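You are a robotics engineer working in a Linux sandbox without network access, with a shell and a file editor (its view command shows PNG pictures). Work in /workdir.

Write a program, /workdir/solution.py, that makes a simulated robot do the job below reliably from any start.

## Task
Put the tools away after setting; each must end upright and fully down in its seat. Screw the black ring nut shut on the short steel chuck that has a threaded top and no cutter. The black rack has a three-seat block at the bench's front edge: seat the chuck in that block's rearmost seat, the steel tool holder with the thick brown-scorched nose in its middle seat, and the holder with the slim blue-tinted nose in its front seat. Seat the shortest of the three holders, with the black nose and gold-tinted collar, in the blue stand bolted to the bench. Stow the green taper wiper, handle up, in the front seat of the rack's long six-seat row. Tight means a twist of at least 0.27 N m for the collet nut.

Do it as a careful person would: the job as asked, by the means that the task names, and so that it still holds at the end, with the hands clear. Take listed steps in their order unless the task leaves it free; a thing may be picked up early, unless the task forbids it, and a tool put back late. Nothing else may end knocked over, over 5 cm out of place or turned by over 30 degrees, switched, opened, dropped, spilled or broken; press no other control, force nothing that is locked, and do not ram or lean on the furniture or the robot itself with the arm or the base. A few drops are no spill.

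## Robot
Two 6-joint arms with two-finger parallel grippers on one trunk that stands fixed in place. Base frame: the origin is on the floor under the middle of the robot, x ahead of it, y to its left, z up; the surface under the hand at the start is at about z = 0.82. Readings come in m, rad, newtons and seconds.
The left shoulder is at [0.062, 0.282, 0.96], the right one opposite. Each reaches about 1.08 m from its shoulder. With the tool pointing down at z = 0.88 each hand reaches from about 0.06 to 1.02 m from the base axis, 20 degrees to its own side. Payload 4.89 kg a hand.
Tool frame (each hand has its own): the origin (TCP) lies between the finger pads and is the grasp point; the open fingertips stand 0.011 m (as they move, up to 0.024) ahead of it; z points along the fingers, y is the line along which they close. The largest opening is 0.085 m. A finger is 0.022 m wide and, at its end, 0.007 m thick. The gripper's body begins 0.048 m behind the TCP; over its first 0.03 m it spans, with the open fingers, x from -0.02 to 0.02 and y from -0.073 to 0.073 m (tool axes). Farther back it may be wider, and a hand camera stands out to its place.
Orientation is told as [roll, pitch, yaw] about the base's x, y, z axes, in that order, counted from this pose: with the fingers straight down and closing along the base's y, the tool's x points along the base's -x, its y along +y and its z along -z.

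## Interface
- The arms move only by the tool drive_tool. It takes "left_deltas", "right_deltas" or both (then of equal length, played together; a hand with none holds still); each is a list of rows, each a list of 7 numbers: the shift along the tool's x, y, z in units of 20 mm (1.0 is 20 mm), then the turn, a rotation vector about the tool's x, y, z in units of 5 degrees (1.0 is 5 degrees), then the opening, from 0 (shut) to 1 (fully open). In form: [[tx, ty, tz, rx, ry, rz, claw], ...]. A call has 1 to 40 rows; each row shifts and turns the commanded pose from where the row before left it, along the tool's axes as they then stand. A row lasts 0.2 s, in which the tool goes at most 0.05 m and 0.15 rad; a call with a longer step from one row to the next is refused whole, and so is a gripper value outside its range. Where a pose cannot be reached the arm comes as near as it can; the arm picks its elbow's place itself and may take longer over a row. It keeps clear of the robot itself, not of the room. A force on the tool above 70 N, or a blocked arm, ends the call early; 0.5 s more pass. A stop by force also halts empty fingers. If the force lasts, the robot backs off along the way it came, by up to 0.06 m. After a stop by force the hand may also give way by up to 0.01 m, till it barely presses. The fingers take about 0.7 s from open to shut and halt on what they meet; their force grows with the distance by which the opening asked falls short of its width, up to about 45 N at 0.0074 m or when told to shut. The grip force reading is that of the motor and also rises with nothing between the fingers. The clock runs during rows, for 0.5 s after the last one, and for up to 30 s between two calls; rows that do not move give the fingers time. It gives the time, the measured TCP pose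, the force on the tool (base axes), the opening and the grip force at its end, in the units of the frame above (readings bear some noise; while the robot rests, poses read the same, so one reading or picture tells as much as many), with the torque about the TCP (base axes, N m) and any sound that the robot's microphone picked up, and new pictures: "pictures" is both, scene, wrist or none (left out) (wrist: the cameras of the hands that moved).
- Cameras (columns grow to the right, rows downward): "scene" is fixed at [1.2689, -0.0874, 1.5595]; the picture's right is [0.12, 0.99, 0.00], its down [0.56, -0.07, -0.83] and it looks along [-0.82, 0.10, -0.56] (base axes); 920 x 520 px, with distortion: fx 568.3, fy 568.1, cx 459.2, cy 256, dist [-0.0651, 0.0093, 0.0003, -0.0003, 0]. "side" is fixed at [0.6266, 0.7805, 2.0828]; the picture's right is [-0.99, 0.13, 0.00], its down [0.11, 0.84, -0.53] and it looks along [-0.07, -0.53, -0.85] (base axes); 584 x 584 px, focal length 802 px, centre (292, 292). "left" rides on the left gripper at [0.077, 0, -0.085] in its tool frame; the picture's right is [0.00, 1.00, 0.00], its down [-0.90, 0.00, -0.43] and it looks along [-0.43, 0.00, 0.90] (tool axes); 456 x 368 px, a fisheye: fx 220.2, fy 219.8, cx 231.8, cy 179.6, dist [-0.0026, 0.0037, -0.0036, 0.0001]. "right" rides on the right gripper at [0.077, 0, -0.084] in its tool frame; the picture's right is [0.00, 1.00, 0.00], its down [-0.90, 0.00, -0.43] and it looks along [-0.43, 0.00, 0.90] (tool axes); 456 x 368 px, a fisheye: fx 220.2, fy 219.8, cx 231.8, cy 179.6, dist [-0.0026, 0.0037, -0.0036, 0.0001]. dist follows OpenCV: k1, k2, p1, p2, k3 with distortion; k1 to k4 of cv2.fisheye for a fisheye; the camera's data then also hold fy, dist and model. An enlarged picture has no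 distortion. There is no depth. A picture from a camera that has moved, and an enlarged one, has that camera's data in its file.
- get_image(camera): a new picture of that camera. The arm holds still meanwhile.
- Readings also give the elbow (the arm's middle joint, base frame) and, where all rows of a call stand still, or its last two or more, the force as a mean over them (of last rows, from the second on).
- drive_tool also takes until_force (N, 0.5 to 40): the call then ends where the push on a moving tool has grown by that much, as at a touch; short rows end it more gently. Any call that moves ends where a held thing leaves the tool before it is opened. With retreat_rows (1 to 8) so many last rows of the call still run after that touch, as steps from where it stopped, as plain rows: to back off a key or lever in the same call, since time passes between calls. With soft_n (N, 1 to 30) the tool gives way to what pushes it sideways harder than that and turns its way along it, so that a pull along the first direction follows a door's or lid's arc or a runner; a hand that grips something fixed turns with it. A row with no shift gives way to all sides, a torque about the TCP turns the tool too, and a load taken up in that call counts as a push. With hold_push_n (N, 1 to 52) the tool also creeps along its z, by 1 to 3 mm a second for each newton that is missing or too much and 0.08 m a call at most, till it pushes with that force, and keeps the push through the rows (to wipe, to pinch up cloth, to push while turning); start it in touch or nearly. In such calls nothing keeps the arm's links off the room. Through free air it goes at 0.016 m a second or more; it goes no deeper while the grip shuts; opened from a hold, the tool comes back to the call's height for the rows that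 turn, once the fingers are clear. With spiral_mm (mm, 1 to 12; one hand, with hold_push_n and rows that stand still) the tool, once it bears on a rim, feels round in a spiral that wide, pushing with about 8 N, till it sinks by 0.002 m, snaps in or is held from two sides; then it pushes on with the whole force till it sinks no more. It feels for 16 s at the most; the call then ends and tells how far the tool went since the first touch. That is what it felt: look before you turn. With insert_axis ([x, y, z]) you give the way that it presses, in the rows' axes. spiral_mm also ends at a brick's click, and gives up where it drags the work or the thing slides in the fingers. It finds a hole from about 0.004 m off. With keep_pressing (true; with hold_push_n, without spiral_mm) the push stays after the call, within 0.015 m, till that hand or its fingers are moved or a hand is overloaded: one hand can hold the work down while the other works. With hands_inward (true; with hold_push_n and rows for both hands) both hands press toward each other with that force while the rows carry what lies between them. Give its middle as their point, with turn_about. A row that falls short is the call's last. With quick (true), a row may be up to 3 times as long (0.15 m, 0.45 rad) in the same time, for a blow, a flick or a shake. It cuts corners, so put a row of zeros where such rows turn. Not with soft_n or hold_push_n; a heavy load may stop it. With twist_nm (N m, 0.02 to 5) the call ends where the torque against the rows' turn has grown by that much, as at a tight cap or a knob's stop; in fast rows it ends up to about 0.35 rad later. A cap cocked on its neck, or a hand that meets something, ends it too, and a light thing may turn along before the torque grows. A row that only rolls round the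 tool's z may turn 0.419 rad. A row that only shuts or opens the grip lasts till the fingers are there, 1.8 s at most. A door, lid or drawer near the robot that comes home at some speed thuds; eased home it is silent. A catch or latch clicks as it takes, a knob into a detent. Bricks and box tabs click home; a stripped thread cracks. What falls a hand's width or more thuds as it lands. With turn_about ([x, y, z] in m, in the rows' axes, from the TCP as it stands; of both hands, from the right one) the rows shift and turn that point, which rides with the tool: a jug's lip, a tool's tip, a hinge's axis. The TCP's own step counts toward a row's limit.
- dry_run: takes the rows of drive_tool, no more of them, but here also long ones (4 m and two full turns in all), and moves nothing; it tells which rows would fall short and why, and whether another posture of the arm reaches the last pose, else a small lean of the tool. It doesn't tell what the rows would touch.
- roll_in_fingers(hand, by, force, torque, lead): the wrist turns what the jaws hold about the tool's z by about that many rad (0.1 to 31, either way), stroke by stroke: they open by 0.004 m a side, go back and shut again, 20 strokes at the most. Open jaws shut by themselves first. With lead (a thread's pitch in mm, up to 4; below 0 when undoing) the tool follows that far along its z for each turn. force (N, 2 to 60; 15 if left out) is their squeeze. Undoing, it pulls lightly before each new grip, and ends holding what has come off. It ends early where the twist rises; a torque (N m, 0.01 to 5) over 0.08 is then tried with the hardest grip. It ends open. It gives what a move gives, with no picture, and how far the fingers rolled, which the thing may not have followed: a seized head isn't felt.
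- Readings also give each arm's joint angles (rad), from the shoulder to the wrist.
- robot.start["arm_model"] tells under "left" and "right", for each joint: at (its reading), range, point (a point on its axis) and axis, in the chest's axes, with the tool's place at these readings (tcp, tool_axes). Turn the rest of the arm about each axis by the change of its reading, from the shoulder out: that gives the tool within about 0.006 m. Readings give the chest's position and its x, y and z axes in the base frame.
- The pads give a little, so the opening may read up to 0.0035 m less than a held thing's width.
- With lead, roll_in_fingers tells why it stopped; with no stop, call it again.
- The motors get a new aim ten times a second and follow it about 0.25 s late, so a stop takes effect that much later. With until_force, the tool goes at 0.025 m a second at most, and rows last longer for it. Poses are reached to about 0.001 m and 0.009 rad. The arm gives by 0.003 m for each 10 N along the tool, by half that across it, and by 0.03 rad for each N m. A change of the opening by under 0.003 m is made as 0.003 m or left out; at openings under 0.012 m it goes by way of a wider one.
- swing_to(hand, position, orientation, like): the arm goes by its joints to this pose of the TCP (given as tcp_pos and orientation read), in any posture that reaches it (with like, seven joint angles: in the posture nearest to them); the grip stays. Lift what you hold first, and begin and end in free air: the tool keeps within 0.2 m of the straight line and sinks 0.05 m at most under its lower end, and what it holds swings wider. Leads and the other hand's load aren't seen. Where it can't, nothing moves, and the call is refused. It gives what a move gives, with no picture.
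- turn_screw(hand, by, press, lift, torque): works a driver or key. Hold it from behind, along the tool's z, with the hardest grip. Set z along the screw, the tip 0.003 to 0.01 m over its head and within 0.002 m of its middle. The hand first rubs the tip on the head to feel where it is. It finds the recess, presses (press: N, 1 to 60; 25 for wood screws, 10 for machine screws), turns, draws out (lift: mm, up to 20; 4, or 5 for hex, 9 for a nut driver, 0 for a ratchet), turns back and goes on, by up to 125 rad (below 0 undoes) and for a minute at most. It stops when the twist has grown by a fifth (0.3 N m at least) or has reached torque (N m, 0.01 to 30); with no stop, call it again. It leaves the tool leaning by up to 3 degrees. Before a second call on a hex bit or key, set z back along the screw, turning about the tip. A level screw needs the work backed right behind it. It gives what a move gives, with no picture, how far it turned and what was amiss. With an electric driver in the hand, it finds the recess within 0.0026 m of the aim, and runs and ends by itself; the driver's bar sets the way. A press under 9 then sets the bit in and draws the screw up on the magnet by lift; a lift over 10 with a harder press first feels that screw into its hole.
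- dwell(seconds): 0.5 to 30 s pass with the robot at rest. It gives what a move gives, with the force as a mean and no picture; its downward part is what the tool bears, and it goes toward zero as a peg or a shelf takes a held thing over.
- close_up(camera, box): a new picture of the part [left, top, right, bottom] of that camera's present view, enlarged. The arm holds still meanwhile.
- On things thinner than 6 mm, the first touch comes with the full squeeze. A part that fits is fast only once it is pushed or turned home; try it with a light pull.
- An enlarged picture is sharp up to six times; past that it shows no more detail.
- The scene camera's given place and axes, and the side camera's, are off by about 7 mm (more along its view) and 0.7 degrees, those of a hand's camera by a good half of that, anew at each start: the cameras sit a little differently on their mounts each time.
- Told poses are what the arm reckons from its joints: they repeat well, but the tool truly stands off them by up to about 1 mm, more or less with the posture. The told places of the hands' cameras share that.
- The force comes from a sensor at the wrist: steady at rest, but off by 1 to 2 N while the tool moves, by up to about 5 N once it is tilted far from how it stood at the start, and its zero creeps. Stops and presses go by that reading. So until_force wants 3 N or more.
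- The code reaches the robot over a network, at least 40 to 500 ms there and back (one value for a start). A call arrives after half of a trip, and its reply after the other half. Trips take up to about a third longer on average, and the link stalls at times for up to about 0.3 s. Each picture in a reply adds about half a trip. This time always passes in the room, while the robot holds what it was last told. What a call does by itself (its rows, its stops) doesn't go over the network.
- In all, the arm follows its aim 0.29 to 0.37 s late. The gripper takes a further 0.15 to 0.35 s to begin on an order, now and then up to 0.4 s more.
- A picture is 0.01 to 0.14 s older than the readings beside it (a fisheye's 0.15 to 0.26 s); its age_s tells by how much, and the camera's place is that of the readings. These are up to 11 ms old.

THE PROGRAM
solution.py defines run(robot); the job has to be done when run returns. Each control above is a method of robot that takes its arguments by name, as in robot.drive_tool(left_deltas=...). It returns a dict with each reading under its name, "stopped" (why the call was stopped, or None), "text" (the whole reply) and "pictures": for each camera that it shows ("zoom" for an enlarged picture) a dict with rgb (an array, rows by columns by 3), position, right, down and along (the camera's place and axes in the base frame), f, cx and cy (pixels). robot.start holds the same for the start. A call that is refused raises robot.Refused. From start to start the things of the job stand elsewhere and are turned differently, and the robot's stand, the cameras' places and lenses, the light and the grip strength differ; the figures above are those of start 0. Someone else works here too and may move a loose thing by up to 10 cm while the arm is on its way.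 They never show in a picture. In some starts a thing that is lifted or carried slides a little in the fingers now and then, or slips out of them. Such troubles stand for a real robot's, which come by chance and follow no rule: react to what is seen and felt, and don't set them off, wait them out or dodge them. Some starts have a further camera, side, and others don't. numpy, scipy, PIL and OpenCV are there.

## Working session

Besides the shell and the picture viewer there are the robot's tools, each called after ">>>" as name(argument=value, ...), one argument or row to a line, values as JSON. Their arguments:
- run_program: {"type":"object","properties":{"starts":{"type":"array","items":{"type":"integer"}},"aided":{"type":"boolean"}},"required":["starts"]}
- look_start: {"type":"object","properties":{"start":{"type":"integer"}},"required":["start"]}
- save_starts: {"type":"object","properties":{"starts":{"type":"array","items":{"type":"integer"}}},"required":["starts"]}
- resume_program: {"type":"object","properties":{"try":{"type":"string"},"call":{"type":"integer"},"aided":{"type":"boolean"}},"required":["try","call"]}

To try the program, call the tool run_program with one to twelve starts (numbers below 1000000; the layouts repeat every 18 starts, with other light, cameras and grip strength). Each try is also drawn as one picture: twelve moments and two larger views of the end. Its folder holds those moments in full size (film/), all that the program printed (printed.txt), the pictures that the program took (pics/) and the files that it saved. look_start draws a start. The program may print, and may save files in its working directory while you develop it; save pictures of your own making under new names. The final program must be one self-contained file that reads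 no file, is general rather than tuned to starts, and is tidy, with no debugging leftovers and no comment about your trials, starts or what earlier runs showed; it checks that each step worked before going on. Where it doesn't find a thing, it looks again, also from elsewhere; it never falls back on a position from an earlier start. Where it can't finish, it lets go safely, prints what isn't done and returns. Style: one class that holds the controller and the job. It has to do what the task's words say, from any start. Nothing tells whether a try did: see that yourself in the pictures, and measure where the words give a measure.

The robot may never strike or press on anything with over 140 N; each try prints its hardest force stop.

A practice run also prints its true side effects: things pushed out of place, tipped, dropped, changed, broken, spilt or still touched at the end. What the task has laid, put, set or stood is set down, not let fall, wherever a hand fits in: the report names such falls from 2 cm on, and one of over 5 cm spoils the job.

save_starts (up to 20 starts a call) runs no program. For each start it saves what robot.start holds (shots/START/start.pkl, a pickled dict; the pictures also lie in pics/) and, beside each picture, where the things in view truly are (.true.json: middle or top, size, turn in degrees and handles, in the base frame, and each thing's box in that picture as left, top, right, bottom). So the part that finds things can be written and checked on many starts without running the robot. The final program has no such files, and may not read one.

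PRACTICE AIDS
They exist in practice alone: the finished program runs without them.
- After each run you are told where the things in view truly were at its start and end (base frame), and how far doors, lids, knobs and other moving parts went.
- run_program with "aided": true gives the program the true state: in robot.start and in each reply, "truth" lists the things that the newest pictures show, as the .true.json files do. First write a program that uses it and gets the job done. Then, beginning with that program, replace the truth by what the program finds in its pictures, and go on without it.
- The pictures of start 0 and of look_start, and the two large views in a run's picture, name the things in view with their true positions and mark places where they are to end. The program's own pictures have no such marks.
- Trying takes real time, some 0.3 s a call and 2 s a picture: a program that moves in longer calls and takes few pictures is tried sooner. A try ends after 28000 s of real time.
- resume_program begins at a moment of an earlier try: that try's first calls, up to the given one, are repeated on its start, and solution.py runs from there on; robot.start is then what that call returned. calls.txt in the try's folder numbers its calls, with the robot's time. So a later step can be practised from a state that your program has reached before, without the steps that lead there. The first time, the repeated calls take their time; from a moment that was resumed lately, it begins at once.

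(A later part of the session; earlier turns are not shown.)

```bash
cd /workdir; cat src/a_*.py src/b_*.py
```

```text
"""Screws the collet nut onto the chuck and puts the chuck, three tool holders and the taper wiper away."""
from itertools import product
from types import SimpleNamespace

import cv2
import numpy as np
from scipy.spatial import cKDTree
from scipy.spatial.transform import Rotation

HANDS = ('left', 'right')
UP = np.array([0., 0., 1.])
DEG = np.pi / 180
MAX_GAP = 0.085
BENCH = 0.82
RACK_TOP = BENCH + 0.2185


# ---------------------------------------------------------------- poses and the robot's shape
# A pose is [x, y, z, roll, pitch, yaw], as the robot reads it.

def unit(v):
    return v / (np.linalg.norm(v, axis=-1, keepdims=True) + 1e-12)


def wrap(angle):
    return (angle + np.pi) % (2 * np.pi) - np.pi


def heading(angle):
    return np.stack([np.cos(angle), np.sin(angle), 0 * angle], -1)


def tool_pose(point, yaw, tilt=0.):
    """The fingers point down, leaning forward along the yaw by the tilt, with the camera behind them."""
    return np.array([*point, 0., -tilt, yaw])


def tool_axes(pose):
    return Rotation.from_euler('xyz', pose[..., 3:]).as_matrix() * [-1, 1, -1]


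def pose_of(point, axes):
    return np.concatenate([point, Rotation.from_matrix(axes * [-1, 1, -1]).as_euler('xyz')], -1)


def shifted(pose, by):
    return pose + np.concatenate([by, np.zeros_like(by)], -1)


def backed(pose, distance):
    return shifted(pose, -distance * tool_axes(pose)[..., 2])


def apart(a, b):
    """How far poses are from each other, in metres, with a radian counted as 0.2 m."""
    return np.hypot(np.linalg.norm((a - b)[..., :3], axis=-1), 0.2 * np.linalg.norm(wrap(a - b)[..., 3:], axis=-1))


def chain(a, b, count):
    return np.linspace(np.asarray(a, float), np.asarray(b, float), count)


def hand_spheres(gap):
    """Spheres [x, y, z, radius] in the tool frame that cover the gripper, its camera and the wrist."""
    out = gap / 2
    knuckle = -0.0835 + np.sqrt(0.0575 ** 2 - (out - 0.0055) ** 2)
    joint = np.array([0, out + 0.0257, knuckle, 0.011])
    finger = np.vstack([
        chain([0.007, out + 0.004, knuckle + 0.017, 0.004], [0.007, out + 0.004, knuckle + 0.047, 0.004], 4),
        chain([0.005, out + 0.011, knuckle + 0.016, 0.008], joint, 2),
        chain(joint, [0, 0.06, knuckle - 0.047, 0.011], 3)[1:],
        chain([0.012, 0.013, -0.077, 0.007], [0.012, out + 0.008, knuckle + 0.0065, 0.007], 4)])
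    finger = np.vstack([finger, finger[finger[:, 0] > 0] * [-1, 1, 1, 1]])
    return np.vstack([finger, finger * [1, -1, 1, 1],
                      chain([0, 0, -0.1, 0.0375], [0, 0, -0.27, 0.044], 7),
                      chain([-0.038, 0, -0.092, 0.02], [-0.038, 0, -0.108, 0.02], 2),
                      chain([0.082, 0, -0.096, 0.022], [0.045, 0, -0.12, 0.016], 3)])


def arm_of(model, chest):
    """Base point, sideways offsets and link lengths of an arm, from the robot's model of it."""
    point, axis = np.array(model['point']), np.array(model['axis'])
    return SimpleNamespace(
        base=point[0] + chest, shoulder=(point[1] - point[0]) @ axis[1], offset=(point[6] - point[0]) @ axis[1],
        upper=np.linalg.norm(np.cross(point[3] - point[1], axis[1])),
        fore=np.linalg.norm(np.cross(point[4] - point[3], axis[1])),
        wrist=abs((point[6] - point[5]) @ axis[5]), hand=abs((model['tcp'] - point[5]) @ axis[6]))


def posture(arm, poses):
    """For each pose: the arm's azimuth, how far it is from its limits (m, below 0 beyond), and spheres on its links."""
    axes = tool_axes(poses)
    centre = poses[:, :3] - arm.hand * axes[:, :, 2]
    out = centre - arm.base
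    radius = np.maximum(np.hypot(out[:, 0], out[:, 1]), 0.15)
    azimuth = np.arctan2(out[:, 1], out[:, 0]) - np.arcsin(arm.offset / radius)
    normal = heading(azimuth + np.pi / 2)
    back = unit(np.cross(normal, axes[:, :, 2]))
    inner = centre + arm.wrist * back
    wrist = inner - arm.offset * normal
    reach = np.linalg.norm(wrist - arm.base, axis=1)
    along = unit(wrist - arm.base)
    ahead = (arm.upper ** 2 - arm.fore ** 2 + reach ** 2) / (2 * reach)
    aside = np.sqrt(np.maximum(arm.upper ** 2 - ahead ** 2, 0))
    elbow = arm.base + ahead[:, None] * along + aside[:, None] * np.cross(along, normal)
    roll = np.arccos(np.clip((back * axes[:, :, 0]).sum(1), -1, 1))
    spare = np.min([arm.upper + arm.fore - 0.004 - reach, reach - 0.14, radius - 0.18, (2.98 - roll) * 0.1], axis=0)
    links = [(elbow + arm.shoulder * normal, elbow, 0.065, 3), (elbow, wrist, 0.048, 9),
             (wrist, inner, 0.05, 4), (inner + 0.015 * back, centre, 0.048, 3)]
    spheres = [np.pad(chain(a, b, count), ((0, 0), (0, 0), (0, 1)), constant_values=size)
               for a, b, size, count in links]
    return azimuth, spare, np.vstack(spheres).transpose(1, 0, 2)


def between(a, b, step, turn, ease=False):
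    """Poses from a (left out) to b, at most a step and a turn apart; with ease they start and end slowly."""
    count = max(np.linalg.norm(b[:3] - a[:3]) / step, np.abs(b[3:] - a[3:]).sum() / turn, 1e-6)
    weights = np.ones(int(np.ceil(count)))
    if ease and count > 0.5:
        ramp = np.arange(1, len(weights) + 3)
        weights = np.minimum(np.minimum(ramp, ramp[::-1]), 3)
    return a + (np.cumsum(weights) / weights.sum())[:, None] * (b - a)


def rows_of(poses, claw):
    """The rows of drive_tool that lead from the first pose through the others."""
    axes = tool_axes(poses)
    shift = np.einsum('nij,ni->nj', axes[:-1], np.diff(poses[:, :3], axis=0))
    turn = Rotation.from_matrix(axes[:-1].transpose(0, 2, 1) @ axes[1:]).as_rotvec(degrees=True)
    return np.c_[shift / 0.02, turn / 5, np.full(len(shift), claw)].tolist()
```

```bash
cd /workdir; cat src/c_*.py src/d_*.py
```

```text
# ---------------------------------------------------------------- pictures

LENS = np.array([0.077, 0, -0.085])


def project(view, points):
    """Pixels of points; those behind the camera land far outside the picture."""
    q = (points - view.origin) @ view.axes.T
    radius = np.hypot(q[..., 0], q[..., 1]) + 1e-9
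    if view.dist is None:
        scale = 1 / np.maximum(q[..., 2], 1e-4)
    else:
        angle = np.minimum(np.arctan2(radius, q[..., 2]), 1.4)
        scale = angle * np.polyval([*view.dist[::-1], 1], angle * angle) / radius
    return view.centre + view.focal * q[..., :2] * scale[..., None]


def sample(image, pixels):
    """Bilinear values of an image at the pixels, zero outside it."""
    flat = pixels.reshape(-1, 2).astype(np.float32)
    grid = np.pad(flat, ((0, -len(flat) % 1024 + 1024), (0, 0))).reshape(-1, 1024, 2)
    values = cv2.remap(image, grid, None, cv2.INTER_LINEAR)
    return values.reshape(-1, *image.shape[2:])[:len(flat)].reshape(pixels.shape[:-1] + image.shape[2:])


def remount(view, mount):
    """Sets a view's camera to its told place, corrected by a shift and a turn in the camera's own axes."""
    view.origin = view.told_origin + mount[:3] @ view.told_axes
    view.axes = Rotation.from_rotvec(mount[3:]).as_matrix() @ view.told_axes
    return view


def make_view(picture, pose, gap, mount):
    """A hand camera's picture with its edges, and the part of it that the own gripper leaves free."""
    view = SimpleNamespace(
        rgb=picture['rgb'], pose=pose, told_origin=np.array(picture['position']),
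        told_axes=np.array([picture['right'], picture['down'], picture['along']]),
        focal=np.array([picture['f'], picture.get('fy', picture['f'])]),
        centre=np.array([picture['cx'], picture['cy']]),
        dist=picture['dist'] if picture.get('model') == 'fisheye' else None)
    remount(view, mount)
    image = cv2.GaussianBlur(view.rgb.astype(np.float32), (0, 0), 0.7)
    level = cv2.GaussianBlur(image.mean(2), (0, 0), 6)[..., None] + 15
    view.log = np.log(image + 15)
    view.slope = [cv2.Sobel(image, -1, *order, scale=1 / 8) / level for order in ((1, 0), (0, 1))]
    view.busy = cv2.GaussianBlur(saturated(np.hypot(*view.slope).mean(2)), (0, 0), 2)
    free = np.zeros(view.rgb.shape[:2], np.uint8)
    lit = cv2.convexHull(cv2.findNonZero((cv2.medianBlur(view.rgb, 5).max(2) > 40).astype(np.uint8)))
    cv2.fillConvexPoly(free, lit, 1)
    for *point, size in hand_spheres(gap):
        if -0.105 < point[2] and abs(point[0]) < 0.03:
            point = pose[:3] + tool_axes(pose) @ point
            radius = view.focal[0] * np.arcsin(min(1, (size + 0.004) / np.linalg.norm(point - view.origin)))
            cv2.circle(free, project(view, point).clip(-9999, 9999).astype(int).tolist(), int(radius), 0, -1)
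    view.free = cv2.erode(free, np.ones((5, 5)), borderValue=0).astype(np.float32)
    return view


def covered(view, points):
    """A copy of a view that leaves out the part where these points show."""
    mask = np.zeros(np.add(view.free.shape, 2), np.uint8)
    columns, rows = (project(view, points) + 1.5).clip(0, np.add(view.free.shape[::-1], 1)).astype(int).T
    mask[rows, columns] = 1
    mask = cv2.morphologyEx(mask[1:-1, 1:-1], cv2.MORPH_CLOSE, np.ones((15, 15)))
    return SimpleNamespace(**{**vars(view), 'free': view.free * (1 - mask)})


def edge_strength(view, pixels, normals):
    """How sharply the picture changes across the normals, less what it changes along them."""
    across, down = sample(view.slope[0], pixels), sample(view.slope[1], pixels)
    u, v = normals[..., :1].astype(np.float32), normals[..., 1:].astype(np.float32)
    square = np.sqrt(((across * u + down * v) ** 2).mean(-1))
    return np.maximum(square - np.sqrt(((across * v - down * u) ** 2).mean(-1)), 0)


def saturated(strength):
    return strength ** 2 / (strength ** 2 + 0.035 ** 2)


# ---------------------------------------------------------------- fitting turned bodies to pictures
# A body is given by its section, as (height, radius) in mm. It lies at a place: its foot point and its axis.

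def turned(section):
    section = np.array(section, float) / 1000
    solid = np.zeros((900, 240), np.uint8)
    cv2.fillPoly(solid, [np.round((section[:, ::-1] + [0, 0.01]) * 4000).astype(np.int32)], 1)
    return SimpleNamespace(section=section, solid=cv2.erode(solid, np.ones((3, 3))), sketches={},
                           height=section[:, 0].max(), radius=section[:, 1].max())


def outline(body, out, up, spacing):
    """Points, tangents and weights of the edges that an eye at [out, 0, up] in the body's frame sees."""
    section = body.section
    run = np.diff(section, axis=0, append=section[:1])
    length = np.linalg.norm(run, axis=1)
    lift = run[:, 1] * (up - section[:, 0]) + run[:, 0] * section[:, 1]
    parts = []
    for i, (height, radius) in enumerate(section):
        if radius > 0:
            count = int(2 * np.pi * radius / spacing) + 8
            angle = (np.arange(count) + 0.5) * 2 * np.pi / count
            facing = [run[j, 0] * out * np.cos(angle) > lift[j] for j in (i - 1, i)]
            sharp = run[i - 1] @ run[i] < 0.85 * length[i - 1] * length[i]
            weight = np.where(facing[0] != facing[1], 1., 0.5 * (facing[0] & sharp))
            parts.append(np.c_[radius * heading(angle) + height * UP, heading(angle + np.pi / 2), weight])
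        if abs(lift[i]) < abs(run[i, 0]) * out and radius + run[i, 1] > 0 < radius:
            count = int(length[i] / spacing) + 1
            at = section[i] + (np.arange(count)[:, None] + 0.5) / count * run[i]
            for side in (1, -1):
                ray = heading(side * np.arccos(lift[i] / (run[i, 0] * out)))
                tangent = np.tile((run[i, 1] * ray + run[i, 0] * UP) / length[i], (count, 1))
                weight = np.full(count, min(1., length[i] / (count * spacing)))
                parts.append(np.c_[at[:, 1:] * ray + at[:, :1] * UP, tangent, weight])
    edges = np.vstack(parts)
    edges = edges[edges[:, 6] > 0]
    rays = edges[:, None, :3] + unit([out, 0, up] - edges[:, :3])[:, None] * np.geomspace(0.001, 0.2, 56)[:, None]
    rows = ((rays[..., 2] + 0.01) * 4000 + 0.5).astype(int).clip(0, 899)
    columns = (np.hypot(rays[..., 0], rays[..., 1]) * 4000 + 0.5).astype(int).clip(0, 239)
    return edges[~body.solid[rows, columns].any(1)]


def facing_frame(view, foot, axis):
    """The body's axes (rows) with x toward the eye, and the eye's distance out from the axis and up it."""
    eye = view.origin - foot
    up = (eye * axis).sum(-1)
    side = eye - up[..., None] * axis + 1e-6
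    x = unit(side)
    return np.stack([x, np.cross(axis, x), axis + 0 * x], -2), np.linalg.norm(side, axis=-1), up


def edge_pixels(view, foot, frame, edges):
    points = foot[..., None, :] + edges[..., :3] @ frame
    pixels = project(view, points)
    tangent = unit(project(view, points + 0.001 * edges[..., 3:6] @ frame) - pixels)
    return pixels, tangent[..., ::-1] * [1, -1]


def rough_scores(views, body, feet, axes):
    """For many places at once: how well a coarse sketch of the body's edges lies on the edges in the views."""
    total, weights = np.zeros(len(feet)), np.full(len(feet), 20.)
    for view in views:
        frame, out, up = facing_frame(view, feet, axes)
        up = up - body.height / 2
        keys = np.round(np.arctan2(out, up) / 0.1) + 100 * np.round(np.log(np.hypot(out, up)) / 0.3)
        keys, index = np.unique(keys, return_inverse=True)
        for key in keys:
            if key not in body.sketches:
                angle, distance = key % 100 * 0.1 + 0.01, max(np.exp(key // 100 * 0.3), 0.12)
                edges = outline(body, distance * np.sin(angle), distance * np.cos(angle) + body.height / 2, 0.003)
                edges = edges[np.searchsorted(edges[:, 6].cumsum(), np.linspace(0, edges[:, 6].sum(), 64, False))]
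                body.sketches[key] = edges
        pixels, normals = edge_pixels(view, feet, frame, np.array([body.sketches[key] for key in keys])[index])
        free = sample(view.free, pixels)
        total += (free * saturated(edge_strength(view, pixels, normals))).sum(1)
        weights += free.sum(1)
    return total / weights


def fit(layout, start, spread, reaches=(5, 3, 2)):
    """Adjusts parameters till the bodies' edges lie on the pictures' edges.

    layout(parameters) yields (view, body, foot, axis); spread is how far each parameter may plausibly be from its
    start. Gives the parameters, and for each yielded entry the weight of its matched and of its visible edges.
    """
    start, spread = np.array(start, float), np.array(spread, float)
    x = np.zeros(len(start))
    for reach in reaches:
        sights, owner = [], []
        offsets = np.arange(-reach - 0.5, reach + 0.75, 0.5)
        strength, weight = [], []
        for k, (view, body, foot, axis) in enumerate(layout(start + x * spread)):
            frame, out, up = facing_frame(view, foot, axis)
            edges = outline(body, out, up, 3 * np.hypot(out, up - body.height / 2) / view.focal[0])
            pixels, normals = edge_pixels(view, foot, frame, edges)
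            seen = sample(view.free, pixels) > 0.9
            edges, pixels, normals = edges[seen], pixels[seen], normals[seen]
            sights.append((edges[:, :3], frame[0], pixels, normals))
            across = pixels[:, None] + offsets[:, None] * normals[:, None]
            strength.append(edge_strength(view, across, normals[:, None]))
            weight.append(edges[:, 6])
            owner.append(np.full(len(edges), k))
        strength, weight, owner = np.vstack(strength), np.concatenate(weight), np.concatenate(owner)

        def moved(change):
            shifts = []
            for (view, _, foot, axis), (points, front, pixels, normals) in zip(layout(start + change * spread), sights):
                front = unit(front - (front @ axis) * axis)
                now = project(view, foot + points @ [front, np.cross(axis, front), axis])
                shifts.append(((now - pixels) * normals).sum(1))
            return np.concatenate(shifts)

        jacobian = np.stack([moved(x + 0.01 * step) / 0.01 for step in np.eye(len(x))], 1)
        before, middle, after = strength[:, :-2], strength[:, 1:-1], strength[:, 2:]
        peaks = saturated(middle) * (middle > before) * (middle >= after)
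        where = offsets[1:-1] + 0.25 * (after - before) / np.maximum(2 * middle - before - after, 1e-6)
        step = np.zeros(len(x))
        for width in np.geomspace(reach / 2, 0.7, 10):
            match = peaks * np.exp(-0.5 * np.minimum(((where - (jacobian @ step)[:, None]) / width) ** 2, 50))
            mass = match.sum(1) + 1e-9
            trust = weight * mass / (mass + 0.15) / 4
            target = (match * where).sum(1) / mass
            step = np.linalg.solve(jacobian.T * trust @ jacobian + np.eye(len(x)), jacobian.T @ (trust * target) - x)
        x += step
    count = len(sights)
    return start + x * spread, np.bincount(owner, weight * match.max(1), count), np.bincount(owner, weight, count)


def best_spots(feet, scores, count, apart):
    """Indices of the highest scores whose places lie apart."""
    scores, chosen = scores.copy(), []
    while len(chosen) < count and len(scores) and scores.max() > -np.inf:
        chosen.append(scores.argmax())
        scores[np.linalg.norm(feet - feet[chosen[-1]], axis=1) < apart] = -np.inf
    return chosen


def grid(low, high, step, z):
    xs, ys = (np.arange(low[i], high[i] + step / 2, step) for i in (0, 1))
    return np.stack(np.broadcast_arrays(xs[:, None], ys, z), -1)


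def solid(origin, low, high):
    """Points that fill a box, given by two corners as seen from an origin."""
    sides = [chain(a, b, int((b - a) / 0.012) + 2) for a, b in zip(low, high)]
    return origin + np.array(list(product(*sides)))


def ramp(value, low, high):
    return np.clip((value - low) / (high - low), 0, 1).astype(np.float32)


def read_colours(view, bench_points):
    """Adds maps of the colours that matter to a view, each judged against the bare bench in the same picture."""
    pixels = project(view, bench_points)
    pixels = pixels[(sample(view.free, pixels) > 0.9) & (sample(view.busy, pixels) < 0.1)]
    usable = len(pixels) > 50
    red, green, blue = np.moveaxis(
        view.log - np.median(sample(view.log, pixels) if usable else view.log[view.free > 0], axis=0), 2, 0)
    light, warm, leafy = (red + green + blue) / 3, red - blue, green - (red + blue) / 2
    grey = ramp(np.abs(warm), 0.35, 0.2) * ramp(leafy, 0.25, 0.12)
    view.colours = {'dark': ramp(light, -0.6, -1.1) * grey, 'steel': ramp(light, -1.35, -0.95) * grey,
                    'brown': ramp(warm, 0.1, 0.28) * ramp(light, -0.5, -0.9),
                    'blue': ramp(warm, -0.1, -0.28) * ramp(leafy, 0.2, 0.1), 'green': ramp(leafy, 0.12, 0.25)}
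    view.bare = (usable & (np.abs(warm) < 0.12) & (np.abs(leafy) < 0.08) & (-0.6 < light) & (light < 0.3)
                 & (view.busy < 0.2) & (view.free > 0)).astype(np.float32)
    return view


def mean_over(views, images, points):
    """The mean of the values that these maps, one for each view, have where the points show."""
    total, weights = 0., 0.1
    for view, image in zip(views, images):
        pixels = project(view, points)
        free = sample(view.free, pixels)
        total, weights = total + free * sample(image, pixels), weights + free
    return total / weights


def colour_match(views, mark, feet, axes):
    """For many places at once: the share of the views that show a mark's colour where the body would have it.

    A body that lies mirrors the lamps along its middle, so there its flanks count too.
    """
    colour, height, radius = mark
    total, weights = np.zeros(len(feet)), np.full(len(feet), 0.1)
    middle = feet + axes * height / 1000
    flanks = (0, -0.8, 0.8) if (np.abs(axes[:, 2]) < 0.7).any() else (0,)
    for view in views:
        eye = unit(view.origin - middle)
        side = eye - (eye * axes).sum(1, keepdims=True) * axes
        pixels = project(view, middle + unit(np.array([side + flank * np.cross(axes, side) for flank in flanks]))
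                         * radius / 1000)
        weight = sample(view.free, pixels[0]) * ramp(np.linalg.norm(side, axis=1), 0.1, 0.5)
        total += weight * sample(view.colours[colour], pixels).max(0)
        weights += weight
    return total / weights


# ---------------------------------------------------------------- the things of the job

SHANK = [(0, 0), (0, 22.8), (32, 24)]
FLANGE = [(32.4, 31.4), (45.7, 31.5), (49, 27.4), (51.2, 27.4), (53.8, 31), (58, 30.9)]
NECK = [(58, 24), (60.5, 21), (81.7, 21)]
SECTIONS = {
    'seat': [(-0.6, 25.35), (-0.6, 38.75), (0, 38.75), (0, 25.35)],
    'stand': [(-33.5, 26.9), (-33.5, 40), (0, 40), (0, 26.9)],
    'nut': [(0, 20.3), (0, 24.6), (18.5, 24.8), (22.2, 21.9), (22.2, 12.3), (18, 12.3), (18, 20.3)],
    'bare chuck': [(32.4, 0)] + FLANGE + NECK + [(83, 19.4), (98, 19.5), (98, 15.8), (60, 12), (60, 0)],
    'chuck': SHANK + FLANGE + NECK + [(83, 21), (83, 24.6), (101.5, 24.8), (105.2, 21.9), (105.2, 12.3),
                                      (60, 12), (60, 0)],
    'brown': SHANK + FLANGE + [(66, 17.7), (122, 13.3), (122, 7.6), (174, 7.6), (174, 0)],
    'blue': SHANK + FLANGE + [(58, 25.5), (65, 15.6), (138, 9.8), (138, 5.6), (185, 5.6), (185, 0)],
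    'black': SHANK + FLANGE + [(58, 29.6), (67.3, 17), (103.5, 14.9), (103.5, 5.9), (154, 5.9), (154, 0)],
    'wiper': [(0, 0), (0, 22), (30, 25), (30, 29.7), (37, 29.8), (42, 11.7), (81, 10.6), (85.5, 16.7), (101, 16),
              (104.5, 14.2), (107, 8), (107, 0)]}
# Marks that tell the things apart: (colour, height, radius) in mm, the most telling first.
MARKS = {
    'nut': [('dark', 15, 24), ('dark', 8, 24), ('dark', 19, -19), ('steel', 3, 40), ('steel', 19, -42)],
    'chuck': [('dark', 96, 24), ('dark', 88, 24), ('steel', 70, 21), ('steel', 47, 30), ('steel', 38, 31)],
    'bare chuck': [('blue', 15, 40), ('blue', 30, 38), ('steel', 70, 21), ('steel', 90, 19)],
    'brown': [('brown', 97, 15), ('dark', 150, 7), ('dark', 132, 7), ('dark', 166, 7), ('steel', 70, 17)],
    'blue': [('blue', 130, 10), ('dark', 152, 5), ('dark', 175, 5), ('steel', 98, 13), ('steel', 75, 15)],
    'black': [('dark', 92, 15), ('dark', 128, 5), ('dark', 80, 16), ('dark', 146, 5), ('steel', 47, 30)],
    'wiper': [('green', 94, 16), ('green', 60, 11), ('green', 39, 22)]}
GLINT = (0.35, 0.1)     # what a lesser mark still counts where a reflection hides its colour: lying, standing
SHAPES = {name: turned(section) for name, section in SECTIONS.items()}


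def find_rings(view):
    """Middles of the white seat rings that a view shows on the rack's black top."""
    points = grid(view.origin - 0.45, view.origin + 0.45, 0.004, RACK_TOP)
    pixels = project(view, points)
    free = sample(view.free, pixels) > 0.5
    bright = sample(view.log.mean(2), pixels)
    rims, surrounds = (np.array([np.roll(image, np.round(radius / 0.004 * heading(angle)[:2]).astype(int), (0, 1))
                                 for angle in np.arange(16) * np.pi / 8])
                       for image, radius in ((bright, 0.033), (bright + 5 * ~free, 0.046)))
    dullness = np.percentile(bright[free], 99) - np.sort(rims, axis=0)[3]
    scores = np.sort(rims - surrounds, axis=0)[3:8].mean(0) - np.maximum(dullness - 0.3, 0)
    points, scores = points[scores > 0.3], scores[scores > 0.3]
    return points[best_spots(points, scores, 12, 0.06)]


def merged(found):
    """One middle for each ring, from the rings that several views gave."""
    points = np.vstack(found)
    together = np.linalg.norm(points[:, None] - points, axis=2) < 0.025
    return np.array([np.median(points[together[i]], axis=0)
                     for i in best_spots(points, together.sum(1).astype(float), 12, 0.05)]).reshape(-1, 3)


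def calibrate(views):
    """The error of a hand camera's mount and the seats' middles, from views of the rack out of many poses."""
    found = [find_rings(view) for view in views]
    rings = merged(found)
    pairs = [(view, i) for view, seen in zip(views, found) for i, ring in enumerate(rings)
             if (np.linalg.norm(seen - ring, axis=1) < 0.025).any()]

    def layout(x):
        for view in views:
            remount(view, x[:6])
        return [(view, SHAPES['seat'], np.r_[x[7 + 2 * i:9 + 2 * i], x[6]], UP) for view, i in pairs]

    x = np.r_[np.zeros(6), RACK_TOP, rings[:, :2].ravel()]
    spread = np.r_[[0.004] * 3, [0.01] * 3, 0.002, [0.01] * 2 * len(rings)]
    for reaches in ((14, 8, 4), (3, 2)):
        if len(pairs) < 8:
            return np.zeros(6), np.zeros((0, 3))
        x, matched, visible = fit(layout, x, spread, reaches)
        pairs = [pair for pair, good in zip(pairs, matched > 0.55 * visible) if good]
    layout(x)
    return x[:6], np.array([[*x[7 + 2 * i:9 + 2 * i], x[6]] for i in {i for _, i in pairs}]).reshape(-1, 3)


def seat_rows(rings):
    """The rings as rows, each from its front seat backward, from the robot's right to its left."""
    rows = []
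    for ring in sorted(rings, key=lambda ring: ring[0]):
        row = next((row for row in rows if abs(ring[1] - row[-1][1]) < 0.035), None)
        if row is None:
            rows.append([ring])
        elif ring[0] - row[-1][0] < 0.15:
            row.append(ring)
    return sorted((row for row in rows if len(row) > 1), key=lambda row: row[0][1])


def colour_scores(views, name, feet, axes):
    scores, live = np.ones(len(feet)), np.arange(len(feet))
    for i, mark in enumerate(MARKS[name]):
        least = np.interp(np.abs(axes[live, 2]), (0.3, 0.9), GLINT) if i else 0
        scores[live] *= np.maximum(colour_match(views, mark, feet[live], axes[live]), least)
        live = live[scores[live] > 0.02]
    scores[scores <= 0.02] = 0
    return scores ** (1 / len(MARKS[name]))


def placed(views, name, foot, axis, spread, reaches=(5, 3, 2)):
    """A thing's place, fitted to the views from a first guess; spread is (sideways, in height, in tilt)."""
    across = unit(np.cross(axis, [0.6, 0.8, 0] if abs(axis[2]) > 0.7 else UP))
    middle = SHAPES[name].height / 2

    def place(x):
        leaning = unit(axis + x[3] * across + x[4] * np.cross(axis, across))
        return foot + x[:3] + middle * (axis - leaning), leaning

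    x, matched, visible = fit(lambda x: [(view, SHAPES[name], *place(x)) for view in views], np.zeros(5),
                              np.take(spread, [0, 0, 1, 2, 2]), reaches)
    foot, axis = place(x)
    return SimpleNamespace(name=name, foot=foot, axis=axis, views=views, edges=matched.sum() / (visible.sum() + 20))


def search(views, name, feet, axes, spread, others=()):
    """The best fitting of many possible places of a thing, with a score from 0 to 1; None if no colours agree.

    Places that these other things take up are left out.
    """
    colours = colour_scores(views, name, feet, axes)
    middles = feet + axes * SHAPES[name].height / 2
    for other in others:
        colours *= np.linalg.norm(middles - core_of(other)[:, None], axis=2).min(0) > 0.027
    best = np.argsort(-colours)[:15000]
    best = best[colours[best] > 0]
    feet, axes = feet[best], axes[best]
    scores = colours[best] * rough_scores(views, SHAPES[name], feet, axes) if len(best) else np.zeros(0)
    found = [placed(views, name, feet[i], axes[i], spread, reaches)
             for i in best_spots(np.c_[feet, axes * 0.05], scores, 5, 0.012) for reaches in ((5, 3, 2), (10, 6, 3, 2))]
    for thing in found:
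        thing.score = thing.edges * colour_scores(views, name, thing.foot[None], thing.axis[None])[0]
    return max(found, key=lambda thing: thing.score, default=None)


def fallen_places(views, name, points):
    """Feet and axes of the ways in which a thing may lie on the points where its colour and many edges show."""
    tilts = (90, 180) if name == 'nut' else (72, 81, 90, 99)
    axes = np.array([np.sin(tilt * DEG) * heading(turn * DEG) + np.cos(tilt * DEG) * UP
                     for tilt in tilts for turn in np.arange(0, 360, 6 if tilt < 180 else 360)])
    colour, height, _ = MARKS[name][0]
    marks = height / 1000 * axes + drop_to(name, axes)[:, None] * UP
    levels = np.linspace(marks[:, 2].min(), marks[:, 2].max(), 4)[:, None, None] * UP
    likely = mean_over(views, [cv2.morphologyEx(view.colours[colour], cv2.MORPH_CLOSE, np.ones((7, 7)))
                               for view in views], points + levels).max(0)
    points = points[np.argsort(-likely)[:min(5000, (likely > 0.3).sum())]]
    feet = (points[:, None] + marks * UP - height / 1000 * axes).reshape(-1, 3)
    axes = np.tile(axes, (len(points), 1))
    busy = sum(mean_over(views, [view.busy for view in views], feet + share * SHAPES[name].height * axes)
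               for share in (0.1, 0.3, 0.55, 0.85))
    best = np.argsort(-busy)[:100000]
    return feet[best], axes[best]


def at_rest(thing):
    """Fits a thing anew, as resting exactly on the bench if it seems to; the nut is tried both ways round."""
    name, steep = thing.name, abs(thing.axis[2]) > np.cos(8 * DEG)
    fits = []
    for sign in (1, -1) if name == 'nut' else (1,):
        axis, spread = sign * thing.axis, (0.003, 0.003, 0.03)
        middle = middle_of(thing)
        if abs(height_over_bench(thing)) < 0.006:
            axis, spread = (np.sign(axis[2]) * UP, (0.003, 1e-5, 1e-5)) if steep else (axis, (0.003, 1e-5, 0.03))
            middle[2] = BENCH + drop_to(name, axis) + axis[2] * SHAPES[name].height / 2
        fits.append(placed(thing.views, name, middle - axis * SHAPES[name].height / 2, axis, spread))
    return max(fits, key=lambda thing: thing.edges)


def carve(views, cells, top=0.4):
    """How high something stands on each cell of the bench: up to where some view first sees bare bench past it."""
    heights = np.zeros(len(cells))
    live = np.arange(len(cells))
    for z in np.arange(0.005, top, 0.01):
        clear = np.zeros(len(live))
        for view in views:
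            clear += sample(view.bare, project(view, cells[live] + z * UP))
        live = live[clear < 0.9]
        heights[live] = z + 0.005
    return heights


def width_at(name, height):
    """The opening of fingers that grip a thing at this height."""
    section = SHAPES[name].section
    outside = section[:section[:, 0].argmax() + 1]
    return 2 * np.interp(np.add.outer(height, np.linspace(-0.013, 0.007, 11)), *outside.T).max(-1)


def middle_of(thing):
    return thing.foot + thing.axis * SHAPES[thing.name].height / 2


def core_of(thing):
    return chain(thing.foot, thing.foot + thing.axis * SHAPES[thing.name].height, 8)


def drop_to(name, axes):
    """How far the body's lowest point lies under its foot point, for each of these axes."""
    height, radius = SHAPES[name].section.T
    rise = axes[..., 2:]
    return (radius * np.sqrt(np.maximum(1 - rise ** 2, 0)) - height * rise).max(-1)


def height_over_bench(thing):
    return thing.foot[2] - drop_to(thing.name, thing.axis) - BENCH


def skin(name, foot, axis):
    """Points about 8 mm apart on a thing's surface."""
    across = unit(np.cross(axis, [0.6, 0.8, 0] if abs(axis[2]) > 0.7 else UP))
    section = SHAPES[name].section
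    points = []
    for a, b in zip(section, section[1:]):
        for height, radius in chain(a, b, int(np.linalg.norm(b - a) / 0.008) + 2)[1:]:
            ring = heading(np.linspace(0, 2 * np.pi, int(radius * 800) + 1, False))
            points.append(foot + (radius * ring + height * UP) @ [across, np.cross(axis, across), axis])
    return np.vstack(points)


def lean_of(axis):
    """The shortest turn from upright to this axis, as a rotation vector."""
    return unit(np.cross(UP, axis) + [1e-9, 0, 0]) * np.arccos(np.clip(axis[2], -1, 1))
```

```bash
cd /workdir; cat -n src/e_*.py | head -260
```

```text
     1	
     2	
     3	# ---------------------------------------------------------------- the job
     4	
     5	HOLDERS = ('brown', 'blue', 'black')
     6	ORDER = ('chuck', *HOLDERS, 'wiper')
     7	WORDS = {'nut': 'the collet nut', 'bare chuck': 'the chuck', 'chuck': 'the chuck', 'brown': 'the brown-nosed holder',
     8	         'blue': 'the blue-nosed holder', 'black': 'the black-nosed holder', 'wiper': 'the taper wiper'}
     9	# Where an upright thing is gripped: height over its foot (m), and the leans of the tool (degrees) that clear its top.
    10	GRIPS = {'nut': (0.024, [0]), 'chuck': (0.084, [0, 15, 30]), 'brown': (0.100, [45]), 'blue': (0.117, [45]),
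    11	         'black': (0.084, [45]), 'wiper': (0.090, [0, 15, 30, 45])}
    12	# Where a fallen thing is gripped to stand it up: height over its foot (m), and leans of the tool from its axis
    13	# (below 0 with the camera toward its top). The long holders are taken above their centre of mass, so that they
    14	# swing toward upright if they swing.
    15	EITHER_WAY = [45, 53, -45, -53]
    16	RIGHTING = {'nut': (0.017, EITHER_WAY), 'chuck': (0.047, EITHER_WAY), 'brown': (0.088, [55, 65, 75]),
    17	            'blue': (0.088, [55, 65, 75]), 'black': (0.047, EITHER_WAY), 'wiper': (0.093, EITHER_WAY)}
    18	# How far short of a fallen thing's axis the tool stops, and the heights at which to shift it, the best first.
    19	FALLEN_GRIPS = {'nut': (0.01, [0.017]), 'wiper': (0.006, [0.093, 0.062, 0.034, 0.012]),
    20	                'chuck': (0, [0.047, 0.014, 0.094]), **dict.fromkeys(HOLDERS, (0.003, [0.047, 0.014, 0.088, 0.1]))}
    21	# The rack as boxes, from the bench under its front seat: seat blocks, frame, and two legs with their feet.
    22	RACK = [((-0.05, -0.044, 0.09), (0.7, 0.2, 0.2185)), ((-0.06, -0.052, 0.072), (0.7, 0.2, 0.105)),
    23	        ((-0.052, -0.052, 0), (-0.008, -0.008, 0.07)), ((-0.068, -0.068, 0), (0.006, 0.006, 0.008)),
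    24	        ((0.388, -0.052, 0), (0.432, -0.008, 0.07)), ((0.372, -0.068, 0), (0.446, 0.006, 0.008))]
    25	PARKED = {'left': tool_pose([0.35, 0.58, 1.33], 0), 'right': tool_pose([0.3, -0.52, 1.27], 0)}
    26	STANDOFF = 0.1                              # from how far the hand comes in along its fingers
    27	SEAT_DEPTH = 0.031
    28	STAND_TOP = BENCH + 0.044
    29	NUT_ON_THREAD, NUT_SHUT = 0.086, 0.083      # the nut's foot over the chuck's, before and after screwing
    30	FINGERTIPS = 0.0235                         # how far nearly shut fingers stand ahead of the TCP
    31	TIGHT_ENOUGH, TIGHT = 0.31, 0.39            # N m: the least that is accepted, and the aim; 0.27 is asked for
    32	FREE, CARRY, CREEP = (0.042, 0.14), (0.022, 0.08), (0.004, 0.03)        # metres and radians a row
    33	SWUNG = 55 * DEG                            # how far a holder that is lifted on its side may swing in the fingers
    34	NO_GRIP = (np.inf, None, None, None)
    35	FOUND = 0.22
    36	TRIES = 14
    37	
    38	
    39	class ToolStower:
    40	    """Drives the robot and does the job. A step that fails raises RuntimeError and is tried again from a new look."""
    41	
    42	    def __init__(self, robot):
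    43	        self.robot = robot
    44	        self.mishaps = (RuntimeError, ValueError, robot.Refused)
    45	        self.state = robot.start
    46	        self.arms = {hand: arm_of(self.state['arm_model'][hand], self.state['chest position']) for hand in HANDS}
    47	        self.hand = 'right'             # the hand at work; the other one is parked
    48	        self.claw = dict.fromkeys(HANDS, 1.)
    49	        self.mount = dict.fromkeys(HANDS, np.zeros(6))
    50	        self.held = None                # the gripped thing, with its place in the tool frame
    51	        self.things = {}                # name -> place of the things that are not in the hand
    52	        self.lost = {}                  # name -> where a thing left the fingers
    53	        self.snags = {hand: [] for hand in HANDS}       # poses in which a hand got stuck
    54	        self.seats = {}                 # name -> middle of the rim of the seat that it belongs in
    55	        self.turned = None              # how far the nut has been turned since it was set on the thread
    56	        self.front = None               # the rack's front seat, from which the work area is measured out
    57	        self.cells = self.heights = np.zeros(0)
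    58	        self.fixtures = np.zeros((1, 3))
    59	        self.obstacles = cKDTree(self.fixtures)
    60	
    61	    # ------------------------------------------------------------ readings
    62	
    63	    @property
    64	    def arm(self):
    65	        return self.arms[self.hand]
    66	
    67	    @property
    68	    def pose(self):
    69	        return self.unwound(np.r_[self.state[self.hand + '_tcp_pos'], self.state[self.hand + '_orientation']])
    70	
    71	    @property
    72	    def gap(self):
    73	        return self.state[self.hand + '_finger_gap']
    74	
    75	    @property
    76	    def lift_force(self):
    77	        return self.state[self.hand + '_contact_force'][2]
    78	
    79	    @property
    80	    def twist(self):
    81	        return self.state[self.hand + '_wrist_torque'][2]
    82	
    83	    def unwound(self, pose):
    84	        """The pose with its yaw counted the way round that the wrist can turn."""
    85	        azimuth = posture(self.arm, pose[None])[0][0]
    86	        return np.r_[pose[:5], azimuth + wrap(pose[5] - azimuth)]
    87	
    88	    def held_thing(self, pose=None):
    89	        """The gripped thing's place in the base frame, with the hand at this pose or where it is."""
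    90	        pose = self.pose if pose is None else pose
    91	        axes = tool_axes(pose)
    92	        return SimpleNamespace(name=self.held.name, foot=pose[:3] + axes @ self.held.foot, axis=axes @ self.held.axis)
    93	
    94	    def note_held(self, thing):
    95	        """Notes how a thing sits in the fingers."""
    96	        axes = tool_axes(self.pose)
    97	        self.held = SimpleNamespace(name=thing.name, foot=(thing.foot - self.pose[:3]) @ axes, axis=thing.axis @ axes,
    98	                                    gap=self.gap)
    99	
   100	    def pose_holding(self, point, turn=0., up=None):
   101	        """The pose that sets the gripped thing on a point, turned about the vertical.
   102	
   103	        The thing is upright, unless another direction of the tool frame is given that is to point up.
   104	        """
   105	        up = self.held.axis if up is None else up
   106	        rise = self.held.axis @ up
   107	        depth = drop_to(self.held.name, rise * UP) + rise * SHAPES[self.held.name].height / 2
   108	        axes = tool_axes(self.pose)
   109	        axes = (Rotation.from_rotvec(turn * UP) * Rotation.from_rotvec(-lean_of(axes @ up))).as_matrix() @ axes
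   110	        return pose_of(point + depth * UP - axes @ middle_of(self.held), axes)
   111	
   112	    # ------------------------------------------------------------ keeping clear
   113	
   114	    def map_obstacles(self):
   115	        """Gathers the rack, the clutter on the bench and the job's things into one cloud of points."""
   116	        levels = np.arange(0.005, 0.4, 0.01)
   117	        core = cv2.erode(self.heights, np.ones((3, 3)))
   118	        heights = np.where(core > 0.03, cv2.dilate(self.heights, np.ones((3, 3))) + 0.015, core).ravel()
   119	        clutter = (self.cells.reshape(-1, 1, 3) + levels[:, None] * UP)[levels < heights[:, None]]
   120	        things = [skin(thing.name, thing.foot, thing.axis) for thing in self.things.values()]
   121	        self.obstacles = cKDTree(np.vstack([self.fixtures, clutter, *things]))
   122	
   123	    def room(self, poses, gap=None, hand=None, loaded=True):
   124	        """For each pose: how far (m, up to 0.04) each part of arm, hand and load stays from all that is known."""
   125	        spheres = hand_spheres(self.claw[self.hand] * MAX_GAP if gap is None else gap)
   126	        if self.held and loaded:
   127	            load = skin(self.held.name, self.held.foot, self.held.axis)[::5]
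   128	            spheres = np.vstack([hand_spheres(self.gap), np.c_[load, np.zeros(len(load))]])
   129	        _, spare, links = posture(self.arms[hand or self.hand], poses)
   130	        centres = np.hstack([poses[:, None, :3] + spheres[:, :3] @ tool_axes(poses).transpose(0, 2, 1), links[..., :3]])
   131	        distance = self.obstacles.query(centres, distance_upper_bound=0.11)[0]
   132	        distance = np.minimum(distance, centres[..., 2] - BENCH + 0.002)
   133	        room = np.minimum(distance - np.r_[spheres[:, 3], links[0, :, 3]], 0.04)
   134	        return np.where(spare[:, None] < 0, -1, room), spare
   135	
   136	    def awkwardness(self, poses, gap=None, hand=None, loaded=False):
   137	        """A cost for each pose that grows near obstacles and near the arm's limits; infinite if it can't be taken."""
   138	        room, spare = self.room(poses, gap, hand, loaded)
   139	        tight = ramp(room, 0.03, 0) ** 3
   140	        cost = 4 * tight.max(1) + 0.1 * tight.sum(1) + 2 * ramp(spare, 0.05, 0) + ramp(spare, 0.2, 0)
   141	        return np.where(room.min(1) < 0.001, np.inf, cost + 8 * self.near_snags(poses, hand))
   142	
   143	    def snagged(self, why):
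   144	        """Notes the hand's pose as one to keep away from; gives the error to raise."""
   145	        self.snags[self.hand].append(self.pose)
   146	        return RuntimeError(why)
   147	
   148	    def near_snags(self, poses, hand=None):
   149	        snags = np.reshape(self.snags[hand or self.hand], (-1, 1, 6))
   150	        return ramp(apart(poses, snags), 0.1, 0.03).sum(0)
   151	
   152	    def route(self, goal):
   153	        """The corners of the shortest of some simple ways to the goal that keeps clear."""
   154	        start = self.pose
   155	        ways = [] if self.held else [[start, goal]]
   156	        for rise, pull in product((0, 0.02, 0.05, 0.08, 0.12, 0.16, 0.22, 0.3), (0, 0.06, 0.15)):
   157	            top = max(start[2], goal[2]) + rise
   158	            first, last = (shifted(np.r_[end[:2], top, end[3:]], pull * unit((self.arm.base - end[:3]) * [1, 1, 0]))
   159	                           for end in (start, goal))
   160	            ways += [[start, first, last, goal], [start, first, goal]] + [[start, last, goal]] * (not self.held)
   161	
   162	        def length(way):
   163	            """A load is best lifted straight up."""
   164	            steps = np.diff(way, axis=0)[:, :3]
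   165	            return np.linalg.norm(steps, axis=1).sum() + 3 * bool(self.held) * np.linalg.norm(steps[0, :2])
   166	
   167	        best, least = None, np.inf
   168	        for way in sorted(ways, key=length):
   169	            poses = np.vstack([start] + [between(a, b, 0.015, 0.15) for a, b in zip(way, way[1:])])
   170	            room = self.room(poses)[0].min(1)
   171	            wanted = np.minimum.reduce([np.full(len(poses), 0.025)] + [
   172	                room[end] + 0.1 * np.linalg.norm(poses[:, :3] - poses[end, :3], axis=1) - 0.002 for end in (0, -1)])
   173	            snags = self.near_snags(poses)
   174	            lack = max((wanted - room).max(), 0.02 * (snags.max() - max(snags[0], snags[-1]) - 0.5))
   175	            if lack <= 0:
   176	                return way[1:]
   177	            if lack < least and room[1:].min() > min(room[0], 0.003) - 0.002:
   178	                best, least = way[1:], lack
   179	        if best is None:
   180	            raise RuntimeError('no clear way for the arm')
   181	        return best
   182	
   183	    # ------------------------------------------------------------ moving
   184	
   185	    def drive(self, rows, **options):
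   186	        """Plays rows with the working hand; tells whether they were stopped."""
   187	        for first in range(0, len(rows), 40):
   188	            self.state = self.robot.drive_tool(**{self.hand + '_deltas': rows[first:first + 40]}, **options)
   189	            if self.state['stopped']:
   190	                break
   191	        if self.held and self.gap < self.held.gap - 0.005:
   192	            raise RuntimeError(WORDS[self.held.name] + ' slipped in the fingers')
   193	        return bool(self.state['stopped'])
   194	
   195	    def still(self, count=1):
   196	        return [[0., 0., 0., 0., 0., 0., self.claw[self.hand]]] * count
   197	
   198	    def move(self, *corners, pace=None):
   199	        """Goes straight from corner to corner, easing in and out. Where it gets stuck it goes back a little."""
   200	        pace = pace or (CARRY if self.held else FREE)
   201	        corners = [self.pose] + [self.unwound(corner) for corner in corners]
   202	        for a, b in zip(corners, corners[1:]):
   203	            if np.abs(b - a).max() < 1e-4:
   204	                continue
   205	            poses = np.vstack([a, between(a, b, *pace, ease=True)])
   206	            if self.drive(rows_of(poses, self.claw[self.hand]) + self.still()) or apart(self.pose, b) > 0.03:
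   207	                mishap = self.snagged('the arm got stuck on its way')
   208	                for i in range(1, len(poses))[:apart(poses, self.pose).argmin() + 1][:-5:-1]:
   209	                    self.drive(rows_of(poses[[i, i - 1]], self.claw[self.hand]))
   210	                raise mishap
   211	
   212	    def settle(self, goal, error=0.001):
   213	        """Goes straight to a pose and takes up what error is left."""
   214	        goal = self.unwound(goal)
   215	        for _ in range(3):
   216	            if np.linalg.norm((self.pose - goal) * [1, 1, 1, 0.1, 0.1, 0.05]) > error:
   217	                self.move(goal)
   218	
   219	    def travel(self, goal):
   220	        self.move(*self.route(self.unwound(goal)))
   221	
   222	    def feel(self, goal, force, pace=CREEP):
   223	        """Creeps straight toward a pose; tells whether a touch ended the move."""
   224	        poses = np.vstack([self.pose, between(self.pose, self.unwound(goal), *pace)])
   225	        return self.drive(rows_of(poses, self.claw[self.hand]), until_force=force)
   226	
   227	    def set_gap(self, gap):
   228	        self.claw[self.hand] = float(min(gap / MAX_GAP, 1))
   229	        if gap > 0:
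   230	            self.held = None
   231	        self.drive(self.still())
   232	
   233	    def take_hand(self, hand):
   234	        if hand != self.hand:
   235	            self.park()
   236	            self.hand = hand
   237	
   238	    def park(self):
   239	        if np.linalg.norm(self.pose[:3] - PARKED[self.hand][:3]) > 0.02:
   240	            self.travel(PARKED[self.hand])
   241	        return True
   242	
   243	    # ------------------------------------------------------------ looking
   244	
   245	    def look(self):
   246	        picture = self.robot.get_image(camera=self.hand)['pictures'][self.hand]
   247	        view = make_view(picture, self.pose, self.gap, self.mount[self.hand])
   248	        if self.front is not None:
   249	            read_colours(view, self.area(0.01, (-0.06, -0.8), (0.4, -0.1)))
   250	        return view
   251	
   252	    def area(self, step, low=(-0.1, -0.95), high=(0.6, -0.03)):
   253	        """Points on the bench beside the rack."""
   254	        return grid(self.front[:2] + low, self.front[:2] + high, step, BENCH).reshape(-1, 3)
   255	
   256	    def look_from(self, pose):
   257	        """A view from this pose, or from the nearest that the arm can take; none if there is no such."""
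   258	        inward = unit((self.arm.base - pose[:3]) * [1, 1, 0])
   259	        poses = np.array([shifted(pose, pull * inward + rise * UP)
   260	                          for rise in (0, 0.05, 0.1) for pull in (0, 0.02, 0.04, 0.07, 0.1, 0.14, 0.18, 0.23, -0.06)])
```

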